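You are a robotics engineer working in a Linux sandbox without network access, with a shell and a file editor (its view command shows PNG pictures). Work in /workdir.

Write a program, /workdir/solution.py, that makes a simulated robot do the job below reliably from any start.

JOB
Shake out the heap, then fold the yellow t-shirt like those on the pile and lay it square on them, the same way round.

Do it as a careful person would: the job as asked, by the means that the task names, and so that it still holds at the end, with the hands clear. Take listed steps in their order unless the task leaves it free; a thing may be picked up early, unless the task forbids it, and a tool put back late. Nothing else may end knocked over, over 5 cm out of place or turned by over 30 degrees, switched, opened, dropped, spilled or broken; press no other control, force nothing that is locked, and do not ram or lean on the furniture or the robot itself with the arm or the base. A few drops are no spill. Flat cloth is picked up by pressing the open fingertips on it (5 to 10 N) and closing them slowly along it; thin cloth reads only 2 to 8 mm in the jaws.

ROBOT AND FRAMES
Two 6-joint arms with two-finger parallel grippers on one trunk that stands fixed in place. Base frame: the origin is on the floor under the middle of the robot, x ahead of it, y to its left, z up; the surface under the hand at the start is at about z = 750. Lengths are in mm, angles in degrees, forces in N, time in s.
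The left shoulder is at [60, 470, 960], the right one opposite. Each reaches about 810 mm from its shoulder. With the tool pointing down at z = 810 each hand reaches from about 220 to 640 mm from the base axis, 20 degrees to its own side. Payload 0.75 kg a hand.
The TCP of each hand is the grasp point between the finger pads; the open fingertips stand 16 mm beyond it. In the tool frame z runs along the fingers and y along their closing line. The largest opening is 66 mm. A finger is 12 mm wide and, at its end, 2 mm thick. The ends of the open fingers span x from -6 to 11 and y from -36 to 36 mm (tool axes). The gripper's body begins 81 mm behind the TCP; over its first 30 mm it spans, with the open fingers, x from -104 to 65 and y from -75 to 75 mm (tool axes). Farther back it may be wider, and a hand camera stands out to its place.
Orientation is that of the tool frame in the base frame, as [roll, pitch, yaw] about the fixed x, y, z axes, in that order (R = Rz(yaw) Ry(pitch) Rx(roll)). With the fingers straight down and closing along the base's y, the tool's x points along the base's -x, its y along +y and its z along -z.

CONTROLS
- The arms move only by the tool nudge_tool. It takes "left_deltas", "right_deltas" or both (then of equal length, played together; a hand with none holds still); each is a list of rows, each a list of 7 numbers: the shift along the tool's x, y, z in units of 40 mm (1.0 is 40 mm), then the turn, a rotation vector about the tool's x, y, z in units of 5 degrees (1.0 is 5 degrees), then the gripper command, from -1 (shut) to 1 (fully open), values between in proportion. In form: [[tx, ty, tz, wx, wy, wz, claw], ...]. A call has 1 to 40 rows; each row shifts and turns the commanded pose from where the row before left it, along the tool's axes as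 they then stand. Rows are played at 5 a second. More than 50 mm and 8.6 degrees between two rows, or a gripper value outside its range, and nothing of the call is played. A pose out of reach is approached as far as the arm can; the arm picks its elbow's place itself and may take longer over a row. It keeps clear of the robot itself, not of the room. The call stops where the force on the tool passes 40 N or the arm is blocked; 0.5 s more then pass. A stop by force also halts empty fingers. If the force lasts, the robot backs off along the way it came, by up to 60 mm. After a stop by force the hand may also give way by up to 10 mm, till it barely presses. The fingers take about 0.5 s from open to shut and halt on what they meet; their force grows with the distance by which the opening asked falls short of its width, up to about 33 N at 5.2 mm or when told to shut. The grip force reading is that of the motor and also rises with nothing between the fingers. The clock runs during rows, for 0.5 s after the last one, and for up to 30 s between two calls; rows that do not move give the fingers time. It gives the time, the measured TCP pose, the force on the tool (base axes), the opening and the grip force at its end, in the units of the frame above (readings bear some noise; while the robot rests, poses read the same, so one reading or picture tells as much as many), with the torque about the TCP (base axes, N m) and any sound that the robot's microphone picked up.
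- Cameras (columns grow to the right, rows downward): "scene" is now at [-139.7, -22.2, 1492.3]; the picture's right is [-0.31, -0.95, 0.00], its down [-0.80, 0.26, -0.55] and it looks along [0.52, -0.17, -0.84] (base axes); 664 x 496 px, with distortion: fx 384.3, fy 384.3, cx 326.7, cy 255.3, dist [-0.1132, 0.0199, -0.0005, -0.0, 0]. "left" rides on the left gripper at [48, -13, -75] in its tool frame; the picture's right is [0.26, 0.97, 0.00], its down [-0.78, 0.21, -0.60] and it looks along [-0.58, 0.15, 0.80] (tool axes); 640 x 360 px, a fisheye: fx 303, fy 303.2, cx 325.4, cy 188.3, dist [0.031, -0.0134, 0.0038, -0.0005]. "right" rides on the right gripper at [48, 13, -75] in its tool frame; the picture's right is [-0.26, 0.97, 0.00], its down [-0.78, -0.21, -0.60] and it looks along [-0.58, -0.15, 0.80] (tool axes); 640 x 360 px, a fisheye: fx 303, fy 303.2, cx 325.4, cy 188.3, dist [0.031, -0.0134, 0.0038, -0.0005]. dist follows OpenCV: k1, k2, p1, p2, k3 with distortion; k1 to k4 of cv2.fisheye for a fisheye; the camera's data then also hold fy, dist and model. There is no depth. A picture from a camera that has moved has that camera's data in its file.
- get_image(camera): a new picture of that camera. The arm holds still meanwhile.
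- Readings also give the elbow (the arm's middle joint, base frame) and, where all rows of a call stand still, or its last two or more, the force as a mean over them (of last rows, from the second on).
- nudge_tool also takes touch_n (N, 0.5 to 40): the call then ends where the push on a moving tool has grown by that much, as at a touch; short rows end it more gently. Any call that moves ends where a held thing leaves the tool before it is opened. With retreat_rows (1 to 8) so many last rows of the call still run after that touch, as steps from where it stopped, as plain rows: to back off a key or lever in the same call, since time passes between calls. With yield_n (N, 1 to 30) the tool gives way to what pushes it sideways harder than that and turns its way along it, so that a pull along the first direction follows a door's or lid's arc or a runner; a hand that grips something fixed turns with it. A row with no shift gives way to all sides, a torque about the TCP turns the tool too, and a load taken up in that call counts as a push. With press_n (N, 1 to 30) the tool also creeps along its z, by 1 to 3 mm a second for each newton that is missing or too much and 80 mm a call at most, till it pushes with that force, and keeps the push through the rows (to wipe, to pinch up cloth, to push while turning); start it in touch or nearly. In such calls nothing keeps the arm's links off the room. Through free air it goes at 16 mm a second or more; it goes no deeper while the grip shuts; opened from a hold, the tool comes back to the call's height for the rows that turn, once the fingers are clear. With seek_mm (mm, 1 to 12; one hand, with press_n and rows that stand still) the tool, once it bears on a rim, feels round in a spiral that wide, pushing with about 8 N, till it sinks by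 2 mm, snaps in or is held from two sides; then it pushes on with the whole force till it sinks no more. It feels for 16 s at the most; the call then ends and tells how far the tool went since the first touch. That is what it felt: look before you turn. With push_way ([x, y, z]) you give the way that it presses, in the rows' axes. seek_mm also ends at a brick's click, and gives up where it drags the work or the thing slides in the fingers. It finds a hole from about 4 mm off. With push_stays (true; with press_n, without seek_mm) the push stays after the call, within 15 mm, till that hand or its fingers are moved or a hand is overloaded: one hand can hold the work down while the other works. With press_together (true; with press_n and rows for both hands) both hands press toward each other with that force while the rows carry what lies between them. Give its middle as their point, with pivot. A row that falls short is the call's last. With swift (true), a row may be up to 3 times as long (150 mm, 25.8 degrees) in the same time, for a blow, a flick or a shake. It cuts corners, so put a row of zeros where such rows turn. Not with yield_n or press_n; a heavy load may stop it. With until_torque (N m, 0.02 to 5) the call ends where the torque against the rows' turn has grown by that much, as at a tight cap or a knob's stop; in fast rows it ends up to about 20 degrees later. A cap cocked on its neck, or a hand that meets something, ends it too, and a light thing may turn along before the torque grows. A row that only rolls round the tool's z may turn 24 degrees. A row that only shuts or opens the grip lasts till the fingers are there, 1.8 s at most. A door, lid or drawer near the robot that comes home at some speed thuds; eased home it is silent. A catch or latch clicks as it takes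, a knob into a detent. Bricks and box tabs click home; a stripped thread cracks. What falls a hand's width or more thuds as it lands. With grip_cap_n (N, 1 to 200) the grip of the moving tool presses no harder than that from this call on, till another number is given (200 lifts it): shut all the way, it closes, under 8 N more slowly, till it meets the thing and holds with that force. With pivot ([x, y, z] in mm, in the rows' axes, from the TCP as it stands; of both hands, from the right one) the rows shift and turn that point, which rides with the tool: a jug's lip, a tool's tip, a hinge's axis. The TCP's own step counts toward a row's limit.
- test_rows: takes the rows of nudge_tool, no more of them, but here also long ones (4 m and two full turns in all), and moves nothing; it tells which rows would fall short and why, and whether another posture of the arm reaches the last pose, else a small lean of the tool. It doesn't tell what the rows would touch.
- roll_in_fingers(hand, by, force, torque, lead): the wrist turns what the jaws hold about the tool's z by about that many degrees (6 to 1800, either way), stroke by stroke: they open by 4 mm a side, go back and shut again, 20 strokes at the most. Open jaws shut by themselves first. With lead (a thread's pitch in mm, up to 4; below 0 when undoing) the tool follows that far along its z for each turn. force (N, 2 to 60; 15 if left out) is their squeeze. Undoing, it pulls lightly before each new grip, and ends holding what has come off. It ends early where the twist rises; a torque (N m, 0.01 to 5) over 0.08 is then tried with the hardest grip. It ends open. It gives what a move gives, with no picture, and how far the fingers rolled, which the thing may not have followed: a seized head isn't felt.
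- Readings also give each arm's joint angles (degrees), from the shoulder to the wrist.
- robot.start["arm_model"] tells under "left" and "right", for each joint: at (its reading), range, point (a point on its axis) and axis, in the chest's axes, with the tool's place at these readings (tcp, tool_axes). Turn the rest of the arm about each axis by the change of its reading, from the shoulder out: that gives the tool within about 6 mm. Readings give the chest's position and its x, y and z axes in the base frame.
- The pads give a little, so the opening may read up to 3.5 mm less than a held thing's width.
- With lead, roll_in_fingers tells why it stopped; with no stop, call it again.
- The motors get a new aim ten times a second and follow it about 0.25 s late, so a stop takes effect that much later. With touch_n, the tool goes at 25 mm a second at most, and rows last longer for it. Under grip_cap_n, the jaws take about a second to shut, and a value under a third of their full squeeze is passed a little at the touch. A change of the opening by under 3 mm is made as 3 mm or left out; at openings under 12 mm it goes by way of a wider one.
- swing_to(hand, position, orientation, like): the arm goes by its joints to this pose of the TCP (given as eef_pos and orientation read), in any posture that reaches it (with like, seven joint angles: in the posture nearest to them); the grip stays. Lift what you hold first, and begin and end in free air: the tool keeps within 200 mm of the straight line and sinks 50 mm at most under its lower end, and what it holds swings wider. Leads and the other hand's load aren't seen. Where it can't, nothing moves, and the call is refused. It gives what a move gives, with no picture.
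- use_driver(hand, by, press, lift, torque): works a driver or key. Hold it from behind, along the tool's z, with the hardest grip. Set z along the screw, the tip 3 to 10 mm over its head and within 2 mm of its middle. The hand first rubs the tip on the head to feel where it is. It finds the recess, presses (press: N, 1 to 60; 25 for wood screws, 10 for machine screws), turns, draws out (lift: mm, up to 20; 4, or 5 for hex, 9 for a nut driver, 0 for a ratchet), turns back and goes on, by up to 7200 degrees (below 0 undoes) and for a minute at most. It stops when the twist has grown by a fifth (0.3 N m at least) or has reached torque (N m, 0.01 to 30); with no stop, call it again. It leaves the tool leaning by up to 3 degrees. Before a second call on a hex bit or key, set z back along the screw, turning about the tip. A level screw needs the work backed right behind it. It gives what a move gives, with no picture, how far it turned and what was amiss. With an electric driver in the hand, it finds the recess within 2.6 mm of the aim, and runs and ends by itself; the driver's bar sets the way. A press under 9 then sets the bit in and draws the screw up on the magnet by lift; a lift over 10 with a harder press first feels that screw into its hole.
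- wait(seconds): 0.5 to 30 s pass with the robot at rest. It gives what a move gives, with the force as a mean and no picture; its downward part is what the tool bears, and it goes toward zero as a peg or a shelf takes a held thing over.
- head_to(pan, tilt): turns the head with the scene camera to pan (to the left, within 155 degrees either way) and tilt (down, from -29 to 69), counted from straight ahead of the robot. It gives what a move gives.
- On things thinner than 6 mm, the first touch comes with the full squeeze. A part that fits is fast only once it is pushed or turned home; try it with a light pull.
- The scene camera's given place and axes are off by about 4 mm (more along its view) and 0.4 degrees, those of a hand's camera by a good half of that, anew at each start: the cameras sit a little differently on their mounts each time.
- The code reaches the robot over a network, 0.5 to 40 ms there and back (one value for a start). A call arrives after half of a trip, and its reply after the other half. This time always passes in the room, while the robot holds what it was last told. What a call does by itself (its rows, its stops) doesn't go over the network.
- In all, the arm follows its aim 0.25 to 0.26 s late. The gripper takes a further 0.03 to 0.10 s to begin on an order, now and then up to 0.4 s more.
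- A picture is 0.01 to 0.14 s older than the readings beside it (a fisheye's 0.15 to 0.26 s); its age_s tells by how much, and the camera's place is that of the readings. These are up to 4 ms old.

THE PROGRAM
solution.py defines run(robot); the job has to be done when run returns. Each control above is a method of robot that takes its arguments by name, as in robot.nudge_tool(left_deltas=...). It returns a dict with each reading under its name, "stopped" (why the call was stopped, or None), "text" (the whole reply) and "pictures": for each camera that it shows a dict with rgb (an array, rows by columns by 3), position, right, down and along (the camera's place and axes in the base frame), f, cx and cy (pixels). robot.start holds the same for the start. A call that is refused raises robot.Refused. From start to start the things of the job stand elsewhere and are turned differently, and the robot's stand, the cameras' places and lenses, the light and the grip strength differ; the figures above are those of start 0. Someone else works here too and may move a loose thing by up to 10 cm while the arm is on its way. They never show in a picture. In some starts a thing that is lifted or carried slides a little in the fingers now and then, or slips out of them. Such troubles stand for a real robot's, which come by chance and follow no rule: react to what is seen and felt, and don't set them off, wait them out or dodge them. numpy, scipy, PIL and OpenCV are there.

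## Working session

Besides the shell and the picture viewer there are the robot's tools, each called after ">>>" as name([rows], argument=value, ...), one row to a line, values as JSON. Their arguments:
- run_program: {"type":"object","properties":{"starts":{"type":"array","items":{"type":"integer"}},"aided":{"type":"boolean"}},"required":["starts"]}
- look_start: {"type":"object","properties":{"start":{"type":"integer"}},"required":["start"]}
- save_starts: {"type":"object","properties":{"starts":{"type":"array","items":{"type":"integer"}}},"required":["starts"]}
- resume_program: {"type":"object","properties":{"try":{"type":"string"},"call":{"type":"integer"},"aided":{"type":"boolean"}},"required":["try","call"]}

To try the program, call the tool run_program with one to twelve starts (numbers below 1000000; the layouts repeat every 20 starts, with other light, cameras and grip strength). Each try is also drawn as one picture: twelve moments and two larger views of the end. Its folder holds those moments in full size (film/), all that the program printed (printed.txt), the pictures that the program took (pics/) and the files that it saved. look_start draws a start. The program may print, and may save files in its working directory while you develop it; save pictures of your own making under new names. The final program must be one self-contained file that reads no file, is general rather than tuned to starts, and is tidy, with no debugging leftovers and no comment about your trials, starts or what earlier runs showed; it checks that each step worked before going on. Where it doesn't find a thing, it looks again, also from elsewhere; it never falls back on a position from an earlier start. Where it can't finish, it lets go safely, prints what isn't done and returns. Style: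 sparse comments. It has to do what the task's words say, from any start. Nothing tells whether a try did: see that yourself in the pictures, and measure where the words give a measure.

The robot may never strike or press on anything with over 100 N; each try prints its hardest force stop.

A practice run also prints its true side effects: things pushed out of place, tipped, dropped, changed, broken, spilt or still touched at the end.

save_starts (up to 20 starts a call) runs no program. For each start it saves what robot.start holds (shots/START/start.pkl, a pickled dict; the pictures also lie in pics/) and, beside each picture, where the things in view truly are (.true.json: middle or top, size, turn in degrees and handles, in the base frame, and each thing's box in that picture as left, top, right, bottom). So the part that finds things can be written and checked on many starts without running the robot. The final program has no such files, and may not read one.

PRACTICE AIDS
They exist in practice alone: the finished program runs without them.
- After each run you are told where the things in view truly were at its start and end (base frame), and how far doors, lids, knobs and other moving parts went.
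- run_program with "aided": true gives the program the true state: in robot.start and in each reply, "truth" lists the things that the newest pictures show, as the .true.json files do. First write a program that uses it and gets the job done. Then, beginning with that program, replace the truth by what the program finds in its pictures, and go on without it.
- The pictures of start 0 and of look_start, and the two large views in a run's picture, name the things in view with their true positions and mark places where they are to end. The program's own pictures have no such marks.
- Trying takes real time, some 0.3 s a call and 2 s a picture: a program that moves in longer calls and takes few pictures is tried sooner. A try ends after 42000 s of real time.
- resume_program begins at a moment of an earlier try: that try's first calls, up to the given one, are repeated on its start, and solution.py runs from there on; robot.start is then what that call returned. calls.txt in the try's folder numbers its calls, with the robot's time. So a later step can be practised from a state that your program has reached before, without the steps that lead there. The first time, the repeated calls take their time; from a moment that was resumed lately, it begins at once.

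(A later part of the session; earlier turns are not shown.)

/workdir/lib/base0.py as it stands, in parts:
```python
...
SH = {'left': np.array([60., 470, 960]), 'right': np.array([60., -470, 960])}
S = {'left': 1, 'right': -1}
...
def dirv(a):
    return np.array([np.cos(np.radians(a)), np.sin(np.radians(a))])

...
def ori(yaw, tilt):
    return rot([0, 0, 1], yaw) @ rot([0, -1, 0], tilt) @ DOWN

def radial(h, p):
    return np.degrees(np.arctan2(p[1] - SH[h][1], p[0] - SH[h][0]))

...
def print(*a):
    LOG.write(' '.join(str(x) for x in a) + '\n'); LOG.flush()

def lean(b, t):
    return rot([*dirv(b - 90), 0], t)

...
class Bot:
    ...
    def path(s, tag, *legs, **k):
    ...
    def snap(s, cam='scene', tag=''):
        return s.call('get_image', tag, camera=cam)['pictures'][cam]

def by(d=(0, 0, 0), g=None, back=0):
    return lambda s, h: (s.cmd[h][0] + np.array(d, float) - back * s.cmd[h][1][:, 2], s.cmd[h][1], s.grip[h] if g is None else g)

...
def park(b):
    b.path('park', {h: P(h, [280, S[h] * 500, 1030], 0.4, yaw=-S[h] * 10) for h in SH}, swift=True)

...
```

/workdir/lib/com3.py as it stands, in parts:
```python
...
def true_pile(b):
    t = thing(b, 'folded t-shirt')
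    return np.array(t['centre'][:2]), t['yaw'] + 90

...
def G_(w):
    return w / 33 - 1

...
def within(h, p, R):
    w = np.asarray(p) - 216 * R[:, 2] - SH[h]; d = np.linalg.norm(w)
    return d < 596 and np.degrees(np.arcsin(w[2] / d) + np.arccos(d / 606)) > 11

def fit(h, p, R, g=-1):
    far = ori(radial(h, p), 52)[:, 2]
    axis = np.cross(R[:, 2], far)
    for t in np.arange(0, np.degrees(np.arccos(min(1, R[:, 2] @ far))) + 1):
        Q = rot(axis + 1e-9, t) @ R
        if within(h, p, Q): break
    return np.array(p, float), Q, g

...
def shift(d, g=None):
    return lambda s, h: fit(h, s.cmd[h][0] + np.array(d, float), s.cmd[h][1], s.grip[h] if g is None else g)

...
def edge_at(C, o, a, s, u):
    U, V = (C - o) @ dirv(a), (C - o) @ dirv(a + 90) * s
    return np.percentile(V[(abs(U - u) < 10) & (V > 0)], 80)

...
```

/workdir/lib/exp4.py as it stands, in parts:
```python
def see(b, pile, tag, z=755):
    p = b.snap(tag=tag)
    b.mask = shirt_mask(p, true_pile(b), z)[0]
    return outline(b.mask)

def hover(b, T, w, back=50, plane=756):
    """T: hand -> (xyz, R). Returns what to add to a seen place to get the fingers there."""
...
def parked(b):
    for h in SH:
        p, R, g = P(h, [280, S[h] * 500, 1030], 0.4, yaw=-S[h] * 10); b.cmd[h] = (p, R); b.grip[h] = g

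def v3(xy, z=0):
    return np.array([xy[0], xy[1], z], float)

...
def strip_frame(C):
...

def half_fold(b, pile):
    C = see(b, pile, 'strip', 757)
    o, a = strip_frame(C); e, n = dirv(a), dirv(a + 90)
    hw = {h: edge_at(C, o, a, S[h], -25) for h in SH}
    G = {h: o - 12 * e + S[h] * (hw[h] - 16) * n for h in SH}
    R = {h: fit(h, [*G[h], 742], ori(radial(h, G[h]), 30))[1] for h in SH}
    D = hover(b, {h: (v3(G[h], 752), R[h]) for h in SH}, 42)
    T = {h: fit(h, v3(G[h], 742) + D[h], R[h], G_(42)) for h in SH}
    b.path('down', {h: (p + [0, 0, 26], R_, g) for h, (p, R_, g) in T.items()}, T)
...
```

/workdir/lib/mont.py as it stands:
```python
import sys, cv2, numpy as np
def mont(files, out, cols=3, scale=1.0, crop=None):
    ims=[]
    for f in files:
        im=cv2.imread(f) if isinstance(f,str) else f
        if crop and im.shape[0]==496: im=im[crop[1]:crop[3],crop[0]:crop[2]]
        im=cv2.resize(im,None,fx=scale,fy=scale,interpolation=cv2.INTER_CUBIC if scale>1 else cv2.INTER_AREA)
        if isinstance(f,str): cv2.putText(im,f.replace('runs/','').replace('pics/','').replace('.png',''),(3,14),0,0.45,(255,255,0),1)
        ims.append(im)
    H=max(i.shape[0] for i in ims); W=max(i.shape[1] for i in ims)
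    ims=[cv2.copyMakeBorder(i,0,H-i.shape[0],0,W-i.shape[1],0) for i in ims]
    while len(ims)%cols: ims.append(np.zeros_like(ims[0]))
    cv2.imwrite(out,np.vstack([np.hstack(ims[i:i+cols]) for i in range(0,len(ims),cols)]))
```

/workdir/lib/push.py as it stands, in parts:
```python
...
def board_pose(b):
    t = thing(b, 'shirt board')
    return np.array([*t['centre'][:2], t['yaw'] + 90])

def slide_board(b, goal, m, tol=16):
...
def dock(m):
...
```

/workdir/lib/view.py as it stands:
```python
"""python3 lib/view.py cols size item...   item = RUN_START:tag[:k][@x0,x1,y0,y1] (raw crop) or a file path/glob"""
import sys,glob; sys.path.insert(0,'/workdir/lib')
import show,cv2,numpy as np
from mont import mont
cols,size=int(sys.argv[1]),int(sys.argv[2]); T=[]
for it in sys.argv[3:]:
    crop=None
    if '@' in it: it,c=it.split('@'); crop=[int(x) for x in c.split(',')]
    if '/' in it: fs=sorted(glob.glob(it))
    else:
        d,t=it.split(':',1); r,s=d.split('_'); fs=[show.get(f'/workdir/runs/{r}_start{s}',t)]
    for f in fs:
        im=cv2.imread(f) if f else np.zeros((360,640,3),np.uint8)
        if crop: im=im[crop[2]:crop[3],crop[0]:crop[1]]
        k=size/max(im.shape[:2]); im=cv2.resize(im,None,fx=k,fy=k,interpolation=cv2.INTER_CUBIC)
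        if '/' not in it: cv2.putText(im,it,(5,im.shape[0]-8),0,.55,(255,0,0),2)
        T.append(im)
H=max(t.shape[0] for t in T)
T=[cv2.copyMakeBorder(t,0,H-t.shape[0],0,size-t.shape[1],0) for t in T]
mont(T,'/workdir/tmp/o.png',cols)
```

View /workdir/tmp/o1.png

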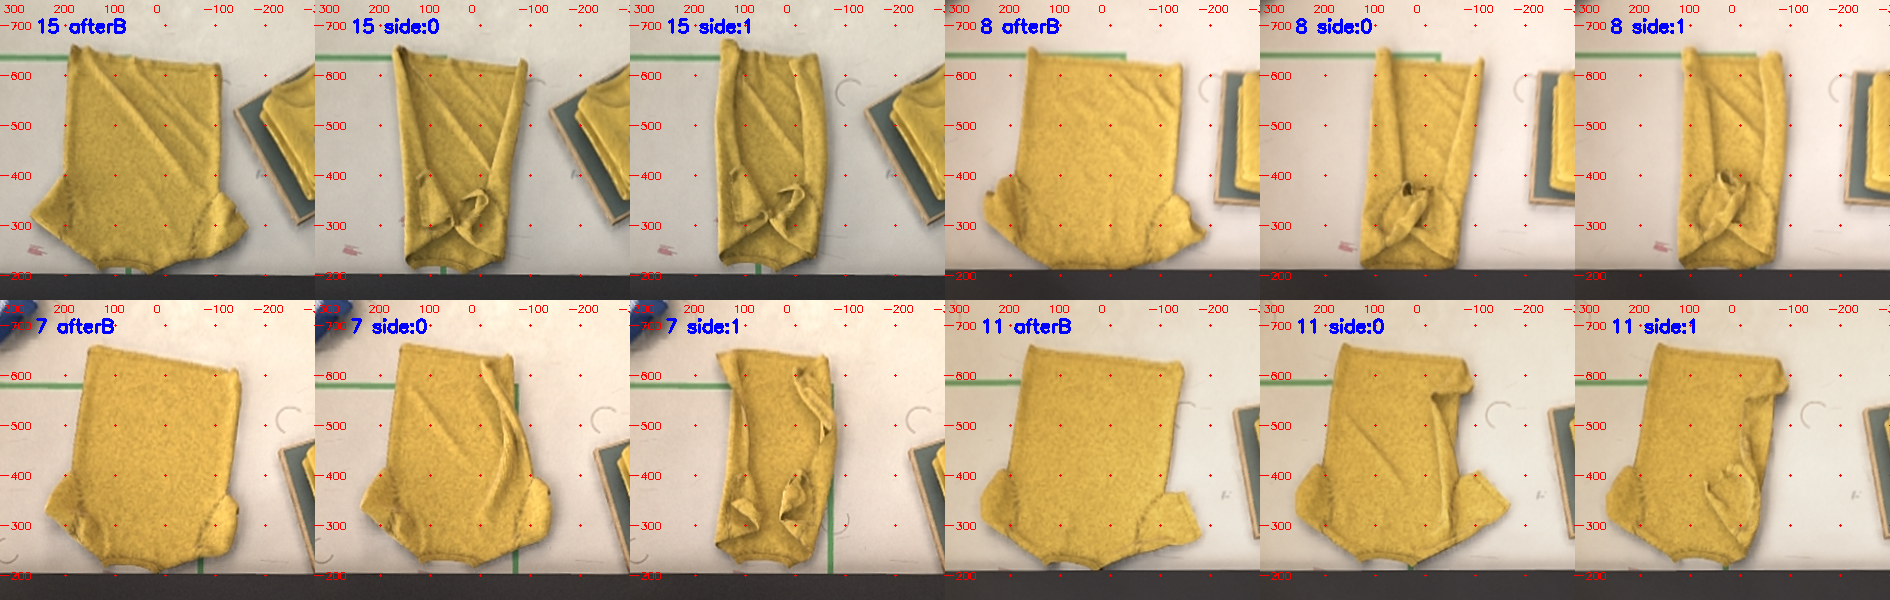

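View /workdir/tmp/o2.png

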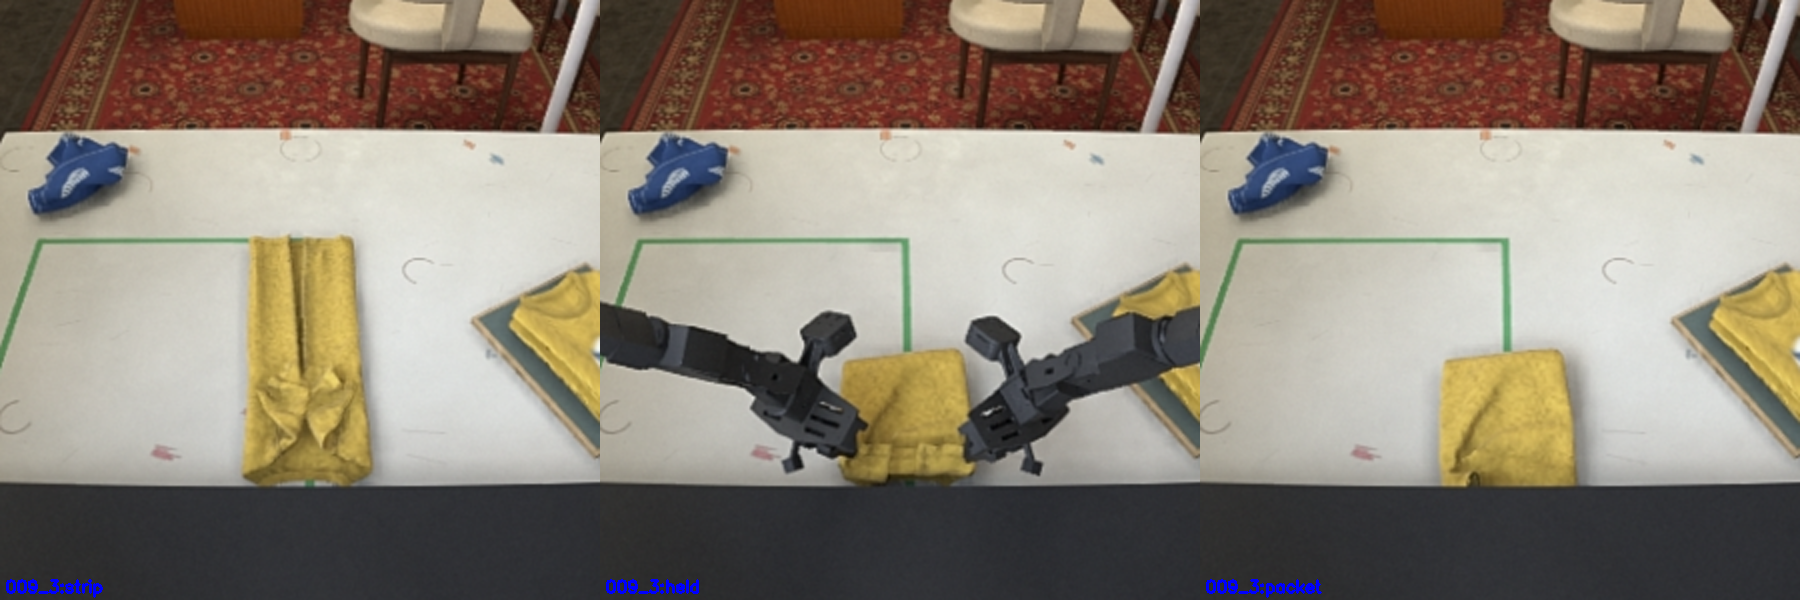

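```bash
cd /workdir; python3 - <<'E'
import re
s=open('lib/exp4.py').read()
i=s.index('def half_fold'); 
head=s[:i]
tail='''
def leaning(h, p, yaw, lo=0, g=-1):
    """Tool leaning away from its shoulder by lo or more, closing across the direction yaw."""
    for t in np.arange(lo, 60):
        R = lean(radial(h, p), t) @ ori(yaw, 0)
        if within(h, p, R): break
    return np.array(p, float), R, g

def half_fold(b, pile, want=216):
    C = see(b, pile, 'strip', 757)
    o, a = strip_frame(C); e, n = dirv(a), dirv(a + 90)
    hw = {h: edge_at(C, o, a, S[h], -25) for h in SH}
    G = {h: o - 12 * e + S[h] * (hw[h] - 16) * n for h in SH}
    R = {h: fit(h, [*G[h], 742], ori(radial(h, G[h]), 30))[1] for h in SH}
    D = hover(b, {h: (v3(G[h], 752), R[h]) for h in SH}, 42)
    T = {h: fit(h, v3(G[h], 742) + D[h], R[h], G_(42)) for h in SH}
    b.path('down', {h: (p + [0, 0, 26], R_, g) for h, (p, R_, g) in T.items()}, T)
    b.path('shut', dict({h: by((0, 0, 4), -1) for h in SH}, n=3), {})
    def at(du, z):
        L = {}
        for h in SH:
            p = v3(T[h][0][:2] + du * e - S[h] * 4 * n, z)
            L[h] = fit(h, p, ori(radial(h, p), 36))
        return dict(L, step=36)
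    b.path('raise', at(0, 800), at(0, 905))
    C = see(b, pile, 'raised', 757)
    u, v = (C - o) @ e, (C - o) @ n
    top = u[abs(v) < 62].min()
    du = top + 16 + 12 + 50
    print('strip', o, a, hw, 'top', top, 'du', du)
    b.path('half', at(du * .35, 905), at(du * .75, 860), at(du * .96, 815), at(du, 790))
    for _ in range(2):
        C = see(b, pile, 'held', 765)
        u, v = (C - o) @ e, (C - o) @ n
        length = np.percentile(u[(abs(v) < 55) & (u > top + 150)], 50) - top
        print('length', length)
        if length < want + 3: break
        du += 2 * np.clip(want - length, -20, 0)
        b.path('adjust', at(du, 795), at(du, 790))
    b.path('open', {h: by(g=G_(26)) for h in SH}, {h: by((*(-10 * e), 12)) for h in SH}, {h: by((0, 0, 50), back=40) for h in SH})
    park(b)
    return a

def packet_frame(C, a):
    an = cv2.minAreaRect(C.astype(np.float32))[2]
    a = a + (an - a + 45) % 90 - 45
    e, n = dirv(a), dirv(a + 90); u, v = C @ e, C @ n
    c = (np.percentile(u, 8) + np.percentile(u, 92)) / 2 * e + (np.percentile(v, 10) + np.percentile(v, 90)) / 2 * n
    return c, a

def carry(b, w=56, inset=20):
    C = see(b, None, 'packet', 762); pc, pa = true_pile(b)
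    c, a = packet_frame(C, 0); e, n = dirv(a), dirv(a + 90)
    u, v = (C - c) @ e, (C - c) @ n
    end = np.median(u[(u > 60) & (abs(v) < 60)])
    hw = {h: edge_at(C, c, a, S[h], end - 165) for h in SH}
    top = {h: u[abs(S[h] * v - hw[h] + inset) < 6].min() for h in SH}
    print('packet', c, a, 'end', end, 'hw', hw, 'top', top)
    G = {h: v3(c + (top[h] + w / 2 - 9) * e + S[h] * (hw[h] - inset) * n, 746) for h in SH}
    R = {h: leaning(h, G[h], a - S[h] * 90, 32)[1] for h in SH}
    D = hover(b, {h: (G[h] + [0, 0, 15], R[h]) for h in SH}, w, plane=765)
    T = {h: (G[h] + D[h], R[h], G_(w)) for h in SH}
    b.path('down', {h: (p + [0, 0, 45], R_, g) for h, (p, R_, g) in T.items()}, dict(T, step=20))
    b.path('shut', dict({h: by((0, 0, 1), -1) for h in SH}, n=4), {})
    b.snap('left', 'got'); b.snap('right', 'got')
    mid = (T['left'][0] + T['right'][0])[:2] / 2; half = (T['left'][0] - T['right'][0])[:2] @ n / 2
    L = end - np.mean(list(top.values())) - 38
    def at(m, yaw, z, k=0):
        return dict({h: leaning(h, v3(m + S[h] * half * dirv(yaw + 90), z), yaw - S[h] * 90, 32 if h == 'left' else 32 * (1 - k)) for h in SH}, step=36)
    b.path('lift', at(mid + 5 * e, a, 790), at(mid + .25 * L * e, a, 755 + .65 * L), at(mid + .7 * L * e, a, 765 + L), at(mid + .7 * L * e, a, 860 + L))
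    b.snap(tag='hang')
    pe = dirv(pa); foot = pc - 118 * pe
    arc = lambda t, z0=815: (foot + L * np.sin(np.radians(t)) * pe, pa, z0 + L * np.cos(np.radians(t)), 1)
    b.path('carry', at(foot - 10 * pe, pa, 860 + L, 1), {}, {}, at(foot - 10 * pe, pa, 806 + L, 1))
    b.snap(tag='touch')
    b.path('lay', *[at(*arc(t)) for t in (25, 50, 70, 87)])
    b.snap(tag='placed')
    b.path('open', {h: by(g=G_(30)) for h in SH}, {h: shift((*(14 * pe), 10)) for h in SH}, {h: by((0, 0, 50), back=50) for h in SH})
    park(b)
    b.snap(tag='end')

def run(robot):
    b = Bot(robot); parked(b); b.snap(); pile = true_pile(b); home = board_pose(b)
    a = half_fold(b, pile)
    see(b, pile, 'folded', 762)
    slide_board(b, dock(b.mask), b.mask)
    carry(b)
    slide_board(b, home, np.zeros_like(b.mask) + np.eye(*b.mask.shape, k=790, dtype=np.uint8))
    b.snap(tag='final')
'''
open('lib/exp5.py','w').write(head+tail)
E
cat lib/base0.py lib/vis0.py lib/vis1.py lib/com3.py lib/push.py lib/exp5.py > solution.py; python3 lib/dry4.py 645 -10 0 3 2>&1 | cut -c1-330; python3 -c "
import sys; sys.path.insert(0,'lib'); import ik
print(ik.M['left']['range'])"
```

```text
3 5 down {'hands': (-29, 1)}
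3 6 shut {'hands': (-29, 3)}
3 7 raise {'hands': (-25, 1)}
3 8 half {'hands': (-30, 0)}
3 [ 419. -434.   29.] goal [ 360. -275.   12.] (array([ 364., -276.,   10.]), 'right', 14)
3 24 lift {'hands': (-43, 10)}
3 26 carry {'hands': (-44, 0)}
3 [ 364. -276.   10.] goal [ 419. -434.   29.] (array([ 419., -434.,   29.]), 'right', 14)
3 time 51
[[-175.0, 175.0], [-104.0, 70.0], [0.0, 0.0], [2.0, 178.0], [-175.0, 175.0], [-105.0, 126.0], [-175.0, 175.0]]
```

>>> resume_program(try="008_start3", call=39, aided=true)

```text
start 3: the program ran to its end; ended at 177 s after 68 calls; force stops 0; side effects: pile board was pushed out of place; picture: runs/011_start3/film.png
truly, at the start (base frame, mm): t-shirt middle [410.0, -9.0, 780.0], its own corners (two of the hem, then the upper outer ends) [[392.0, -28.0, 762.0], [416.0, -27.0, 751.0], [502.0, -63.0, 751.0], [343.0, 70.0, 766.0]], the middle of its top edge [448.0, 31.0, 752.0], 21% lying open; folded t-shirt middle [420.0, -435.0, 793.0], turned -60.0 degrees; folded t-shirt middle [420.0, -437.0, 772.0], turned -62.0 degrees; shirt board middle [419.0, -434.0, 756.0], turned -61.0 degrees
truly, at the end (base frame, mm): t-shirt middle [369.0, -17.0, 765.0], its own corners (two of the hem, then the upper outer ends) [[307.0, -1.0, 803.0], [251.0, -39.0, 752.0], [388.0, -85.0, 762.0], [384.0, 55.0, 768.0]], the middle of its top edge [269.0, -19.0, 752.0], 24% lying open; folded t-shirt middle [407.0, -415.0, 791.0], turned -62.0 degrees; folded t-shirt middle [407.0, -415.0, 769.0], turned -63.0 degrees; shirt board middle [357.0, -267.0, 756.0], turned -82.0 degrees
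```

```bash
cd /workdir; cat runs/011_start3/log.txt | cut -c1-200 | grep -v '^    T ' | head -150
```

```text
#1 get_image  dt 1 05:54 clock None stop None
#2 get_image strip dt 1 05:54 clock None stop None
#3 nudge_tool hover dt 5 05:54 clock 73.5 stop None
    l [614.  70. 805.] err [-0. -3.  5.] [-0.7 -0.   0.4] F [0.8, -0.7, 2.5] w 42.9 0.0
    r [617. -92. 807.] err [-1.  1.  4.] [ 0.5  0.2 -0.2] F [1.0, 0.7, 2.9] w 42.9 0.1
#4 get_image al dt 2 05:55 clock None stop None
   align left [22. -0.] 0.96 err [-0. -3.  5.]
#5 get_image al dt 2 05:55 clock None stop None
   align right [22. 12.] 0.97 err [-1.  1.  4.]
#6 nudge_tool down dt 6 05:55 clock 74.5 stop None
    l [618.  55. 755.] err [ 2. -1. 13.] [-1.  -0.2  0.2] F [-11.4, 7.8, 9.7] w 42.9 0.1
    r [623. -88. 757.] err [ 5.  2. 15.] [ 0.8 -0.6 -0.1] F [-8.8, -7.5, 9.4] w 42.9 0.1
#7 nudge_tool shut dt 19 05:55 clock 75.8 stop None
    l [616.  49. 756.] err [ 0. -7. 10.] [-1.2 -0.5 -0.2] F [-8.2, 6.3, 6.3] w 5.2 4.0
    r [621. -82. 759.] err [ 3.  8. 13.] [ 1.  -0.7  0.4] F [-8.7, -5.4, 7.9] w 2.6 23.1
#8 nudge_tool raise dt 22 05:55 clock 77.3 stop None
    l [611.  49. 883.] err [ -5.  -3. -22.] [0.7 1.9 0. ] F [0.9, -1.1, -3.3] w 4.4 2.9
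    r [616. -85. 881.] err [ -3.   1. -24.] [-0.7  2.   0.1] F [1.5, 0.3, -3.7] w 2.6 23.0
#9 get_image raised dt 1 05:55 clock None stop None
strip [651.11585557 -10.64394045] 0.8343500439924851 {'left': np.float64(81.77737925277096), 'right': np.float64(83.0449751128948)} top -391.5647964619791 du -313.5647964619791
#10 nudge_tool half dt 43 05:56 clock 80.3 stop None
    l [306.  45. 797.] err [ 4. -3.  7.] [-0.7 -0.6  0. ] F [0.5, -1.1, 3.4] w 4.4 1.9
    r [309. -89. 798.] err [4. 1. 8.] [ 0.5 -0.3 -0.2] F [2.6, 0.7, 3.5] w 2.2 23.5
#11 get_image held dt 1 05:56 clock None stop None
length 213.68489218701865
#12 nudge_tool open dt 25 05:57 clock 81.9 stop None
    TEXT right hand out of reach, approached as far as the arm can: row 3 (row 3: the arm can't take that pose from this posture; short by 36.0 mm and 0.0 degrees)
    l [287.  55. 840.] err [  6. -13. -45.] [-0.   0.   0.2] F [2.6, -5.8, -3.9] w 26.3 0.1
    r [297. -93. 807.] err [ 15.  18. -78.] [-0.   0.3  0.1] F [3.9, 5.0, -5.0] w 26.3 0.1
    RESYNC
#13 nudge_tool park dt 8 05:57 clock 82.9 stop None
    TEXT right hand out of reach, approached as far as the arm can: row 1 (row 1: the arm can't take that pose from this posture; short by 109.0 mm and 14.0 degrees)
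    l [280. 164. 892.] err [   0. -336. -138.] [-16.7 -23.3 -36.6] F [2.9, -5.9, -1.6] w 31.4 0.1
    r [295. -96. 808.] err [  15.  404. -222.] [ 20.5 -30.   45.2] F [2.8, 4.7, -4.8] w 31.4 0.2
    RESYNC
#14 get_image folded dt 1 05:57 clock None stop None
dock reach 747.7663904018295
#15 get_image board dt 1 05:57 clock None stop None
board [ 419. -434.   29.] goal [ 360. -265.   12.]
   stroke right 14 [ 442. -558.  119.] 16 -> [ 362. -264.    8.] 0.0
#16 nudge_tool push dt 7 05:57 clock 87.8 stop None
    r [ 457. -582.  755.] err [-1.  4.  5.] [ 1.4 -0.7 -0.4] F [1.7, -0.4, 3.2] w 65.9 0.2
#17 nudge_tool push2 dt 11 05:57 clock 92.0 stop None
    r [ 341. -398.  752.] err [ 0. -3.  2.] [ 0.8 -0.3 -0.3] F [6.1, -4.2, -4.9] w 65.9 0.1
#18 nudge_tool off dt 4 05:57 clock 93.5 stop None
    r [ 342. -435.  929.] err [-4. -2. -1.] [1.5 0.4 0.7] F [0.3, 0.3, -3.5] w 65.9 0.1
#19 nudge_tool park dt 2 05:57 clock 94.8 stop None
    l [ 282.  502. 1025.] err [ 2.  2. -5.] [-0.7  0.   0.4] F [-4.9, -0.7, -3.2] w 46.2 0.1
    r [ 277. -500. 1027.] err [-3. -0. -3.] [ 1.6  0.4 -0.3] F [-0.5, 0.5, -4.1] w 46.2 0.1
#20 get_image board dt 1 05:57 clock None stop None
board [ 372. -265.    6.] goal [ 360. -265.   12.]
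   stroke right 14 [ 493. -172.  186.] 2 -> [ 360. -263.   10.] 0.0
#21 nudge_tool push dt 7 05:57 clock 98.5 stop None
    r [ 525. -168.  762.] err [ 0.  0. 12.] [ 0.6 -0.5 -0.2] F [-3.4, -1.7, 2.3] w 64.0 0.0
#22 nudge_tool push2 dt 3 05:57 clock 99.8 stop None
    r [ 483. -163.  751.] err [ 3. -3.  1.] [ 0.5 -0.3 -0.5] F [16.1, 8.3, -1.2] w 64.0 0.0
#23 nudge_tool off dt 3 05:57 clock 101.4 stop None
    r [ 513. -154.  923.] err [-6. -1. -7.] [-0.4  1.3  0.6] F [-0.2, 0.0, -4.6] w 64.0 0.1
#24 nudge_tool park dt 2 05:57 clock 102.9 stop None
    l [ 283.  504. 1027.] err [ 3.  4. -3.] [-0.7  0.1  0.3] F [-2.9, -1.0, -1.6] w 46.2 0.1
    r [ 280. -499. 1031.] err [0. 1. 1.] [ 1.3 -0.8 -0.2] F [4.6, -1.0, 1.9] w 46.2 0.0
#25 get_image board dt 1 05:57 clock None stop None
board [ 357. -267.    8.] goal [ 360. -265.   12.]
#26 get_image packet dt 1 05:57 clock None stop None
packet [370.76133576 -12.57095953] 4.236394882202148 end 103.28994754177458 hw {'left': np.float64(82.23582407944463), 'right': np.float64(83.15833376873792)} top {'left': np.float64(-110.352314477170
#27 nudge_tool hover dt 5 05:57 clock 106.1 stop None
    l [274.  71. 816.] err [11.  4.  5.] [-0.2 -0.3  0.5] F [0.0, -1.6, 3.9] w 55.5 0.1
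    r [ 281. -105.  819.] err [ 1. -1.  7.] [ 0.5 -1.   0.2] F [1.7, 1.8, 4.0] w 55.1 0.1
#28 get_image al dt 8 05:58 clock None stop None
   align left [  6. -12.] 0.91 err [11.  4.  5.]
#29 get_image al dt 2 05:58 clock None stop None
   align right [10. 20.] 0.95 err [ 1. -1.  7.]
#30 nudge_tool down dt 9 05:58 clock 107.3 stop None
    TEXT left hand out of reach, approached as far as the arm can: row 3 (row 3: the arm would meet the robot's body; short by 4.0 mm and 0.0 degrees)
    l [273.  62. 766.] err [10. 10. 20.] [ 0.5 -0.   0.4] F [-1.5, 4.8, 3.0] w 55.5 0.1
    r [ 282. -105.  767.] err [-2. -4. 21.] [-0.  -0.7  0.6] F [-1.2, -4.7, 3.7] w 55.1 0.0
#31 nudge_tool shut dt 26 05:58 clock 109.3 stop None
    l [273.  62. 766.] err [10.  9. 19.] [0.8 0.1 0.4] F [-1.6, 6.4, 1.7] w 0.0 16.0
    r [ 283. -104.  767.] err [-1. -3. 20.] [-0.2 -0.5  0.6] F [-2.9, -4.5, 1.5] w 0.0 17.5
#32 get_image got dt 4 05:58 clock None stop None
#33 get_image got dt 2 05:58 clock None stop None
#34 nudge_tool lift dt 14 05:59 clock 112.1 stop None
    l [ 393.   65. 1034.] err [6. 3. 3.] [ 1.3  1.3 -0.1] F [-0.3, -0.5, -3.3] w 0.0 15.8
    r [ 392.  -95. 1038.] err [-6. -3.  8.] [-0.5  0.5  0.4] F [-1.7, 0.8, -4.5] w 0.0 17.4
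#35 get_image hang dt 1 05:59 clock None stop None
#36 nudge_tool carry dt 5 05:59 clock 115.3 stop None
    l [ 223. -207.  994.] err [ 4.  5. 17.] [ 0.5 -0.  -0.1] F [-0.5, -2.4, 3.6] w 0.0 15.6
    r [ 241. -366. 1000.] err [-1. -1. 24.] [ 1.  -1.2  0.2] F [-1.0, 1.9, 3.2] w 0.0 17.5
#37 get_image touch dt 1 05:59 clock None stop None
#38 nudge_tool lay dt 4 05:59 clock 117.9 stop None
    l [ 401. -179.  843.] err [ 5.  5. 19.] [0.3 0.4 0.1] F [-0.8, 0.7, 2.8] w 0.0 16.2
    r [ 419. -335.  850.] err [-1.  2. 26.] [ 0.9 -1.   0.3] F [0.4, 1.0, 3.6] w 0.0 17.4
#39 get_image placed dt 1 05:59 clock None stop None
#40 nudge_tool open dt 2 05:59 clock 119.6 stop None
    l [ 401. -149.  924.] err [6. 2. 3.] [1.8 0.7 0.2] F [10.0, -16.9, 0.0] w 30.0 0.0
    r [ 427. -334.  946.] err [-8.  0. 12.] [0.5 0.6 0.5] F [-0.1, 1.4, -4.4] w 30.0 0.2
#41 nudge_tool park dt 3 05:59 clock 121.3 stop None
    l [ 277.  493. 1044.] err [-3. -7. 14.] [-1.   0.9  0.2] F [-0.2, 1.1, -3.4] w 45.9 0.0
    r [ 277. -503. 1047.] err [-3. -3. 17.] [ 0.9 -0.7  0.9] F [4.3, -1.3, 3.9] w 45.9 0.1
#42 get_image end dt 1 05:59 clock None stop None
#43 get_image board dt 1 05:59 clock None stop None
board [ 357. -267.    8.] goal [ 419. -434.   29.]
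   stroke right 14 [ 301. -154.  278.] 16 -> [ 413. -437.   29.] 0.0
#44 nudge_tool push dt 6 05:59 clock 125.3 stop None
    r [ 296. -120.  777.] err [-0.  2. 27.] [ 0.8 -1.   0.6] F [0.3, 1.2, 3.8] w 65.9 0.1
#45 nudge_tool push2 dt 12 05:59 clock 129.4 stop None
    r [ 316. -343.  768.] err [-1.  2. 18.] [ 0.4 -0.3 -0. ] F [3.7, 5.7, -4.1] w 65.9 0.1
#46 nudge_tool off dt 5 05:59 clock 130.9 stop None
    r [ 292. -317.  941.] err [-7. -5. 11.] [-0.1 -0.2 -0.5] F [0.6, -1.4, -4.5] w 65.9 0.1
#47 nudge_tool park dt 2 05:59 clock 132.5 stop None
    l [ 277.  495. 1046.] err [-3. -5. 16.] [-0.9  0.9  0. ] F [1.3, -1.8, -2.2] w 45.9 0.1
    r [ 271. -502. 1039.] err [-9. -2.  9.] [1.2 0.3 1. ] F [-0.5, -0.7, -3.7] w 45.9 0.0
#48 get_image board dt 1 05:59 clock None stop None
board [ 357. -267.    8.] goal [ 419. -434.   29.]
   stroke right 14 [ 301. -154.  278.] 16 -> [ 413. -437.   29.] 0.0
#49 nudge_tool push dt 7 05:59 clock 136.4 stop None
    r [ 295. -122.  775.] err [-1. -0. 25.] [ 0.7 -1.2  0.2] F [-0.3, 2.1, 2.7] w 65.9 0.1
#50 nudge_tool push2 dt 7 06:00 clock 140.5 stop None
    r [ 317. -343.  768.] err [-1.  2. 18.] [ 0.4 -0.5 -0.2] F [4.8, 4.0, -3.9] w 65.9 0.0
#51 nudge_tool off dt 4 06:00 clock 142.1 stop None
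    r [ 296. -317.  940.] err [-3. -6. 10.] [-0.1 -0.3 -0.5] F [0.8, -0.3, -3.0] w 65.9 0.0
#52 nudge_tool park dt 4 06:00 clock 143.6 stop None
    l [ 277.  495. 1047.] err [-3. -5. 17.] [-0.9  0.7  0. ] F [1.6, -0.3, -1.3] w 45.9 0.0
    r [ 272. -503. 1040.] err [-8. -3. 10.] [1.1 0.3 0.8] F [-0.7, -0.5, -4.3] w 46.2 0.1
#53 get_image board dt 1 06:00 clock None stop None
board [ 357. -267.    8.] goal [ 419. -434.   29.]
   stroke right 14 [ 301. -154.  278.] 16 -> [ 413. -437.   29.] 0.0
#54 nudge_tool push dt 7 06:00 clock 147.5 stop None
    r [ 296. -120.  775.] err [-0.  2. 25.] [ 0.7 -1.   0.8] F [0.3, 1.3, 2.6] w 65.9 0.0
#55 nudge_tool push2 dt 8 06:00 clock 151.6 stop None
    r [ 316. -344.  769.] err [-1.  1. 19.] [ 0.5 -0.4 -0.1] F [3.0, 4.1, -4.5] w 65.9 0.0
#56 nudge_tool off dt 5 06:00 clock 153.2 stop None
    r [ 297. -315.  943.] err [-2. -4. 13.] [-0.1 -0.2 -0.4] F [0.9, 0.2, -3.9] w 65.9 0.0
#57 nudge_tool park dt 2 06:00 clock 154.7 stop None
    l [ 277.  495. 1048.] err [-3. -5. 18.] [-0.8  0.6  0. ] F [1.2, 0.3, -0.4] w 45.9 0.0
    r [ 272. -502. 1042.] err [-8. -2. 12.] [1.1 0.3 1. ] F [0.1, -0.8, -2.8] w 46.2 0.0
#58 get_image board dt 1 06:00 clock None stop None
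board [ 357. -267.    8.] goal [ 419. -434.   29.]
   stroke right 14 [ 301. -154.  278.] 16 -> [ 413. -437.   29.] 0.0
#59 nudge_tool push dt 6 06:00 clock 158.6 stop None
    r [ 297. -120.  775.] err [ 1.  2. 25.] [ 0.8 -1.1  0.7] F [1.0, 1.8, 3.7] w 64.0 0.1
#60 nudge_tool push2 dt 8 06:00 clock 162.7 stop None
    r [ 316. -343.  767.] err [-2.  3. 17.] [ 0.3 -0.5  0. ] F [3.8, 3.8, -4.9] w 64.0 0.0
#61 nudge_tool off dt 3 06:00 clock 164.3 stop None
    r [ 295. -315.  946.] err [-4. -3. 16.] [ 0.1 -0.3 -0.5] F [0.0, -0.7, -3.7] w 64.0 0.1
#62 nudge_tool park dt 4 06:00 clock 165.9 stop None
    l [ 277.  495. 1048.] err [-3. -5. 18.] [-0.8  0.6  0. ] F [0.4, -0.7, -0.6] w 45.9 0.1
    r [ 275. -502. 1040.] err [-5. -2. 10.] [1.1 0.  0.8] F [-0.4, 1.0, -4.4] w 46.6 0.0
#63 get_image board dt 1 06:00 clock None stop None
board [ 357. -267.    8.] goal [ 419. -434.   29.]
```

View /workdir/runs/011_start3/film.png

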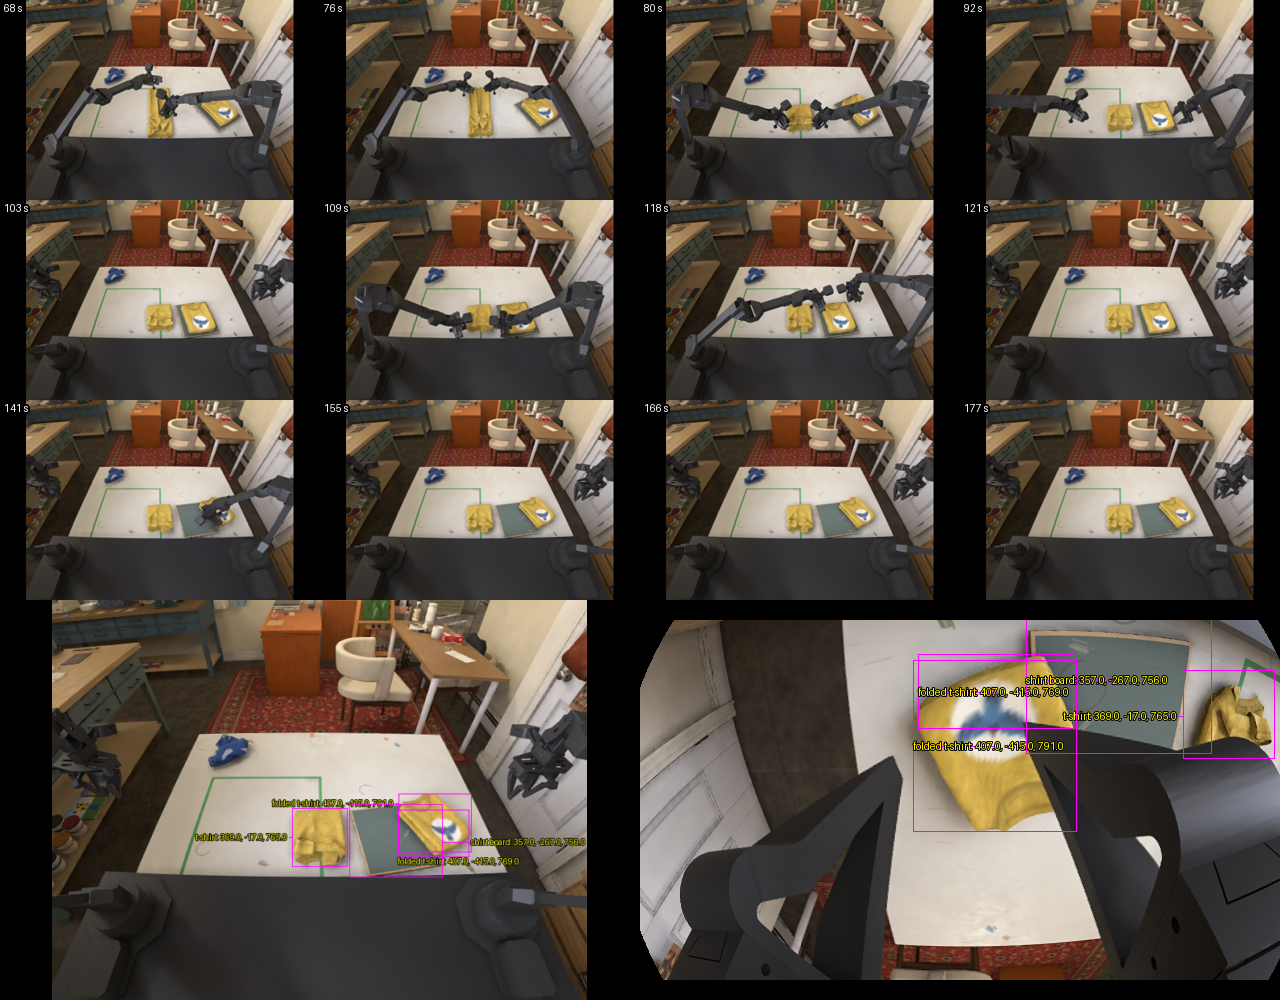

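```bash
cd /workdir; python3 lib/view.py 3 600 011_3:raised@180,480,100,400 011_3:held@180,480,100,400 011_3:folded@180,480,100,400 011_3:al:2 011_3:al:3 011_3:got:0; python3 -c "
import sys; sys.path.insert(0,'lib'); import ik, numpy as np
m=ik.M['left']
for k in m: print(k, np.round(m[k],3).tolist())"
```

```text
at [52.56, 20.59, 0.01, 64.27, 0.05, 96.4, 52.37]
range [[-175.0, 175.0], [-104.0, 70.0], [0.0, 0.0], [2.0, 178.0], [-175.0, 175.0], [-105.0, 126.0], [-175.0, 175.0]]
point [[60.0, 470.0, -48.1], [60.0, 470.0, 0.0], [60.0, 470.0, 0.0], [158.0, 341.9, 259.9], [279.1, 183.8, 277.8], [339.7, 104.7, 286.7], [338.2, 106.5, 182.0]]
axis [[0.0, 0.0, -1.0], [0.794, 0.608, 0.0], [0.0, 0.0, 0.0], [0.794, 0.608, 0.0], [-0.605, 0.791, -0.09], [0.794, 0.608, -0.001], [0.014, -0.017, 1.0]]Traceback (most recent call last):
  File "<string>", line 4, in <module>
    for k in m: print(k, np.round(m[k],3).tolist())
                         ~~~~~~~~^^^^^^^^
    return _wrapfunc(a, 'round', decimals=decimals, out=out)
    return _wrapit(obj, method, *args, **kwds)
    result = getattr(arr, method)(*args, **kwds)
numpy._core._exceptions._UFuncOutputCastingError: Cannot cast ufunc 'multiply' output from dtype('float64') to dtype('bool') with casting rule 'same_kind'
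```

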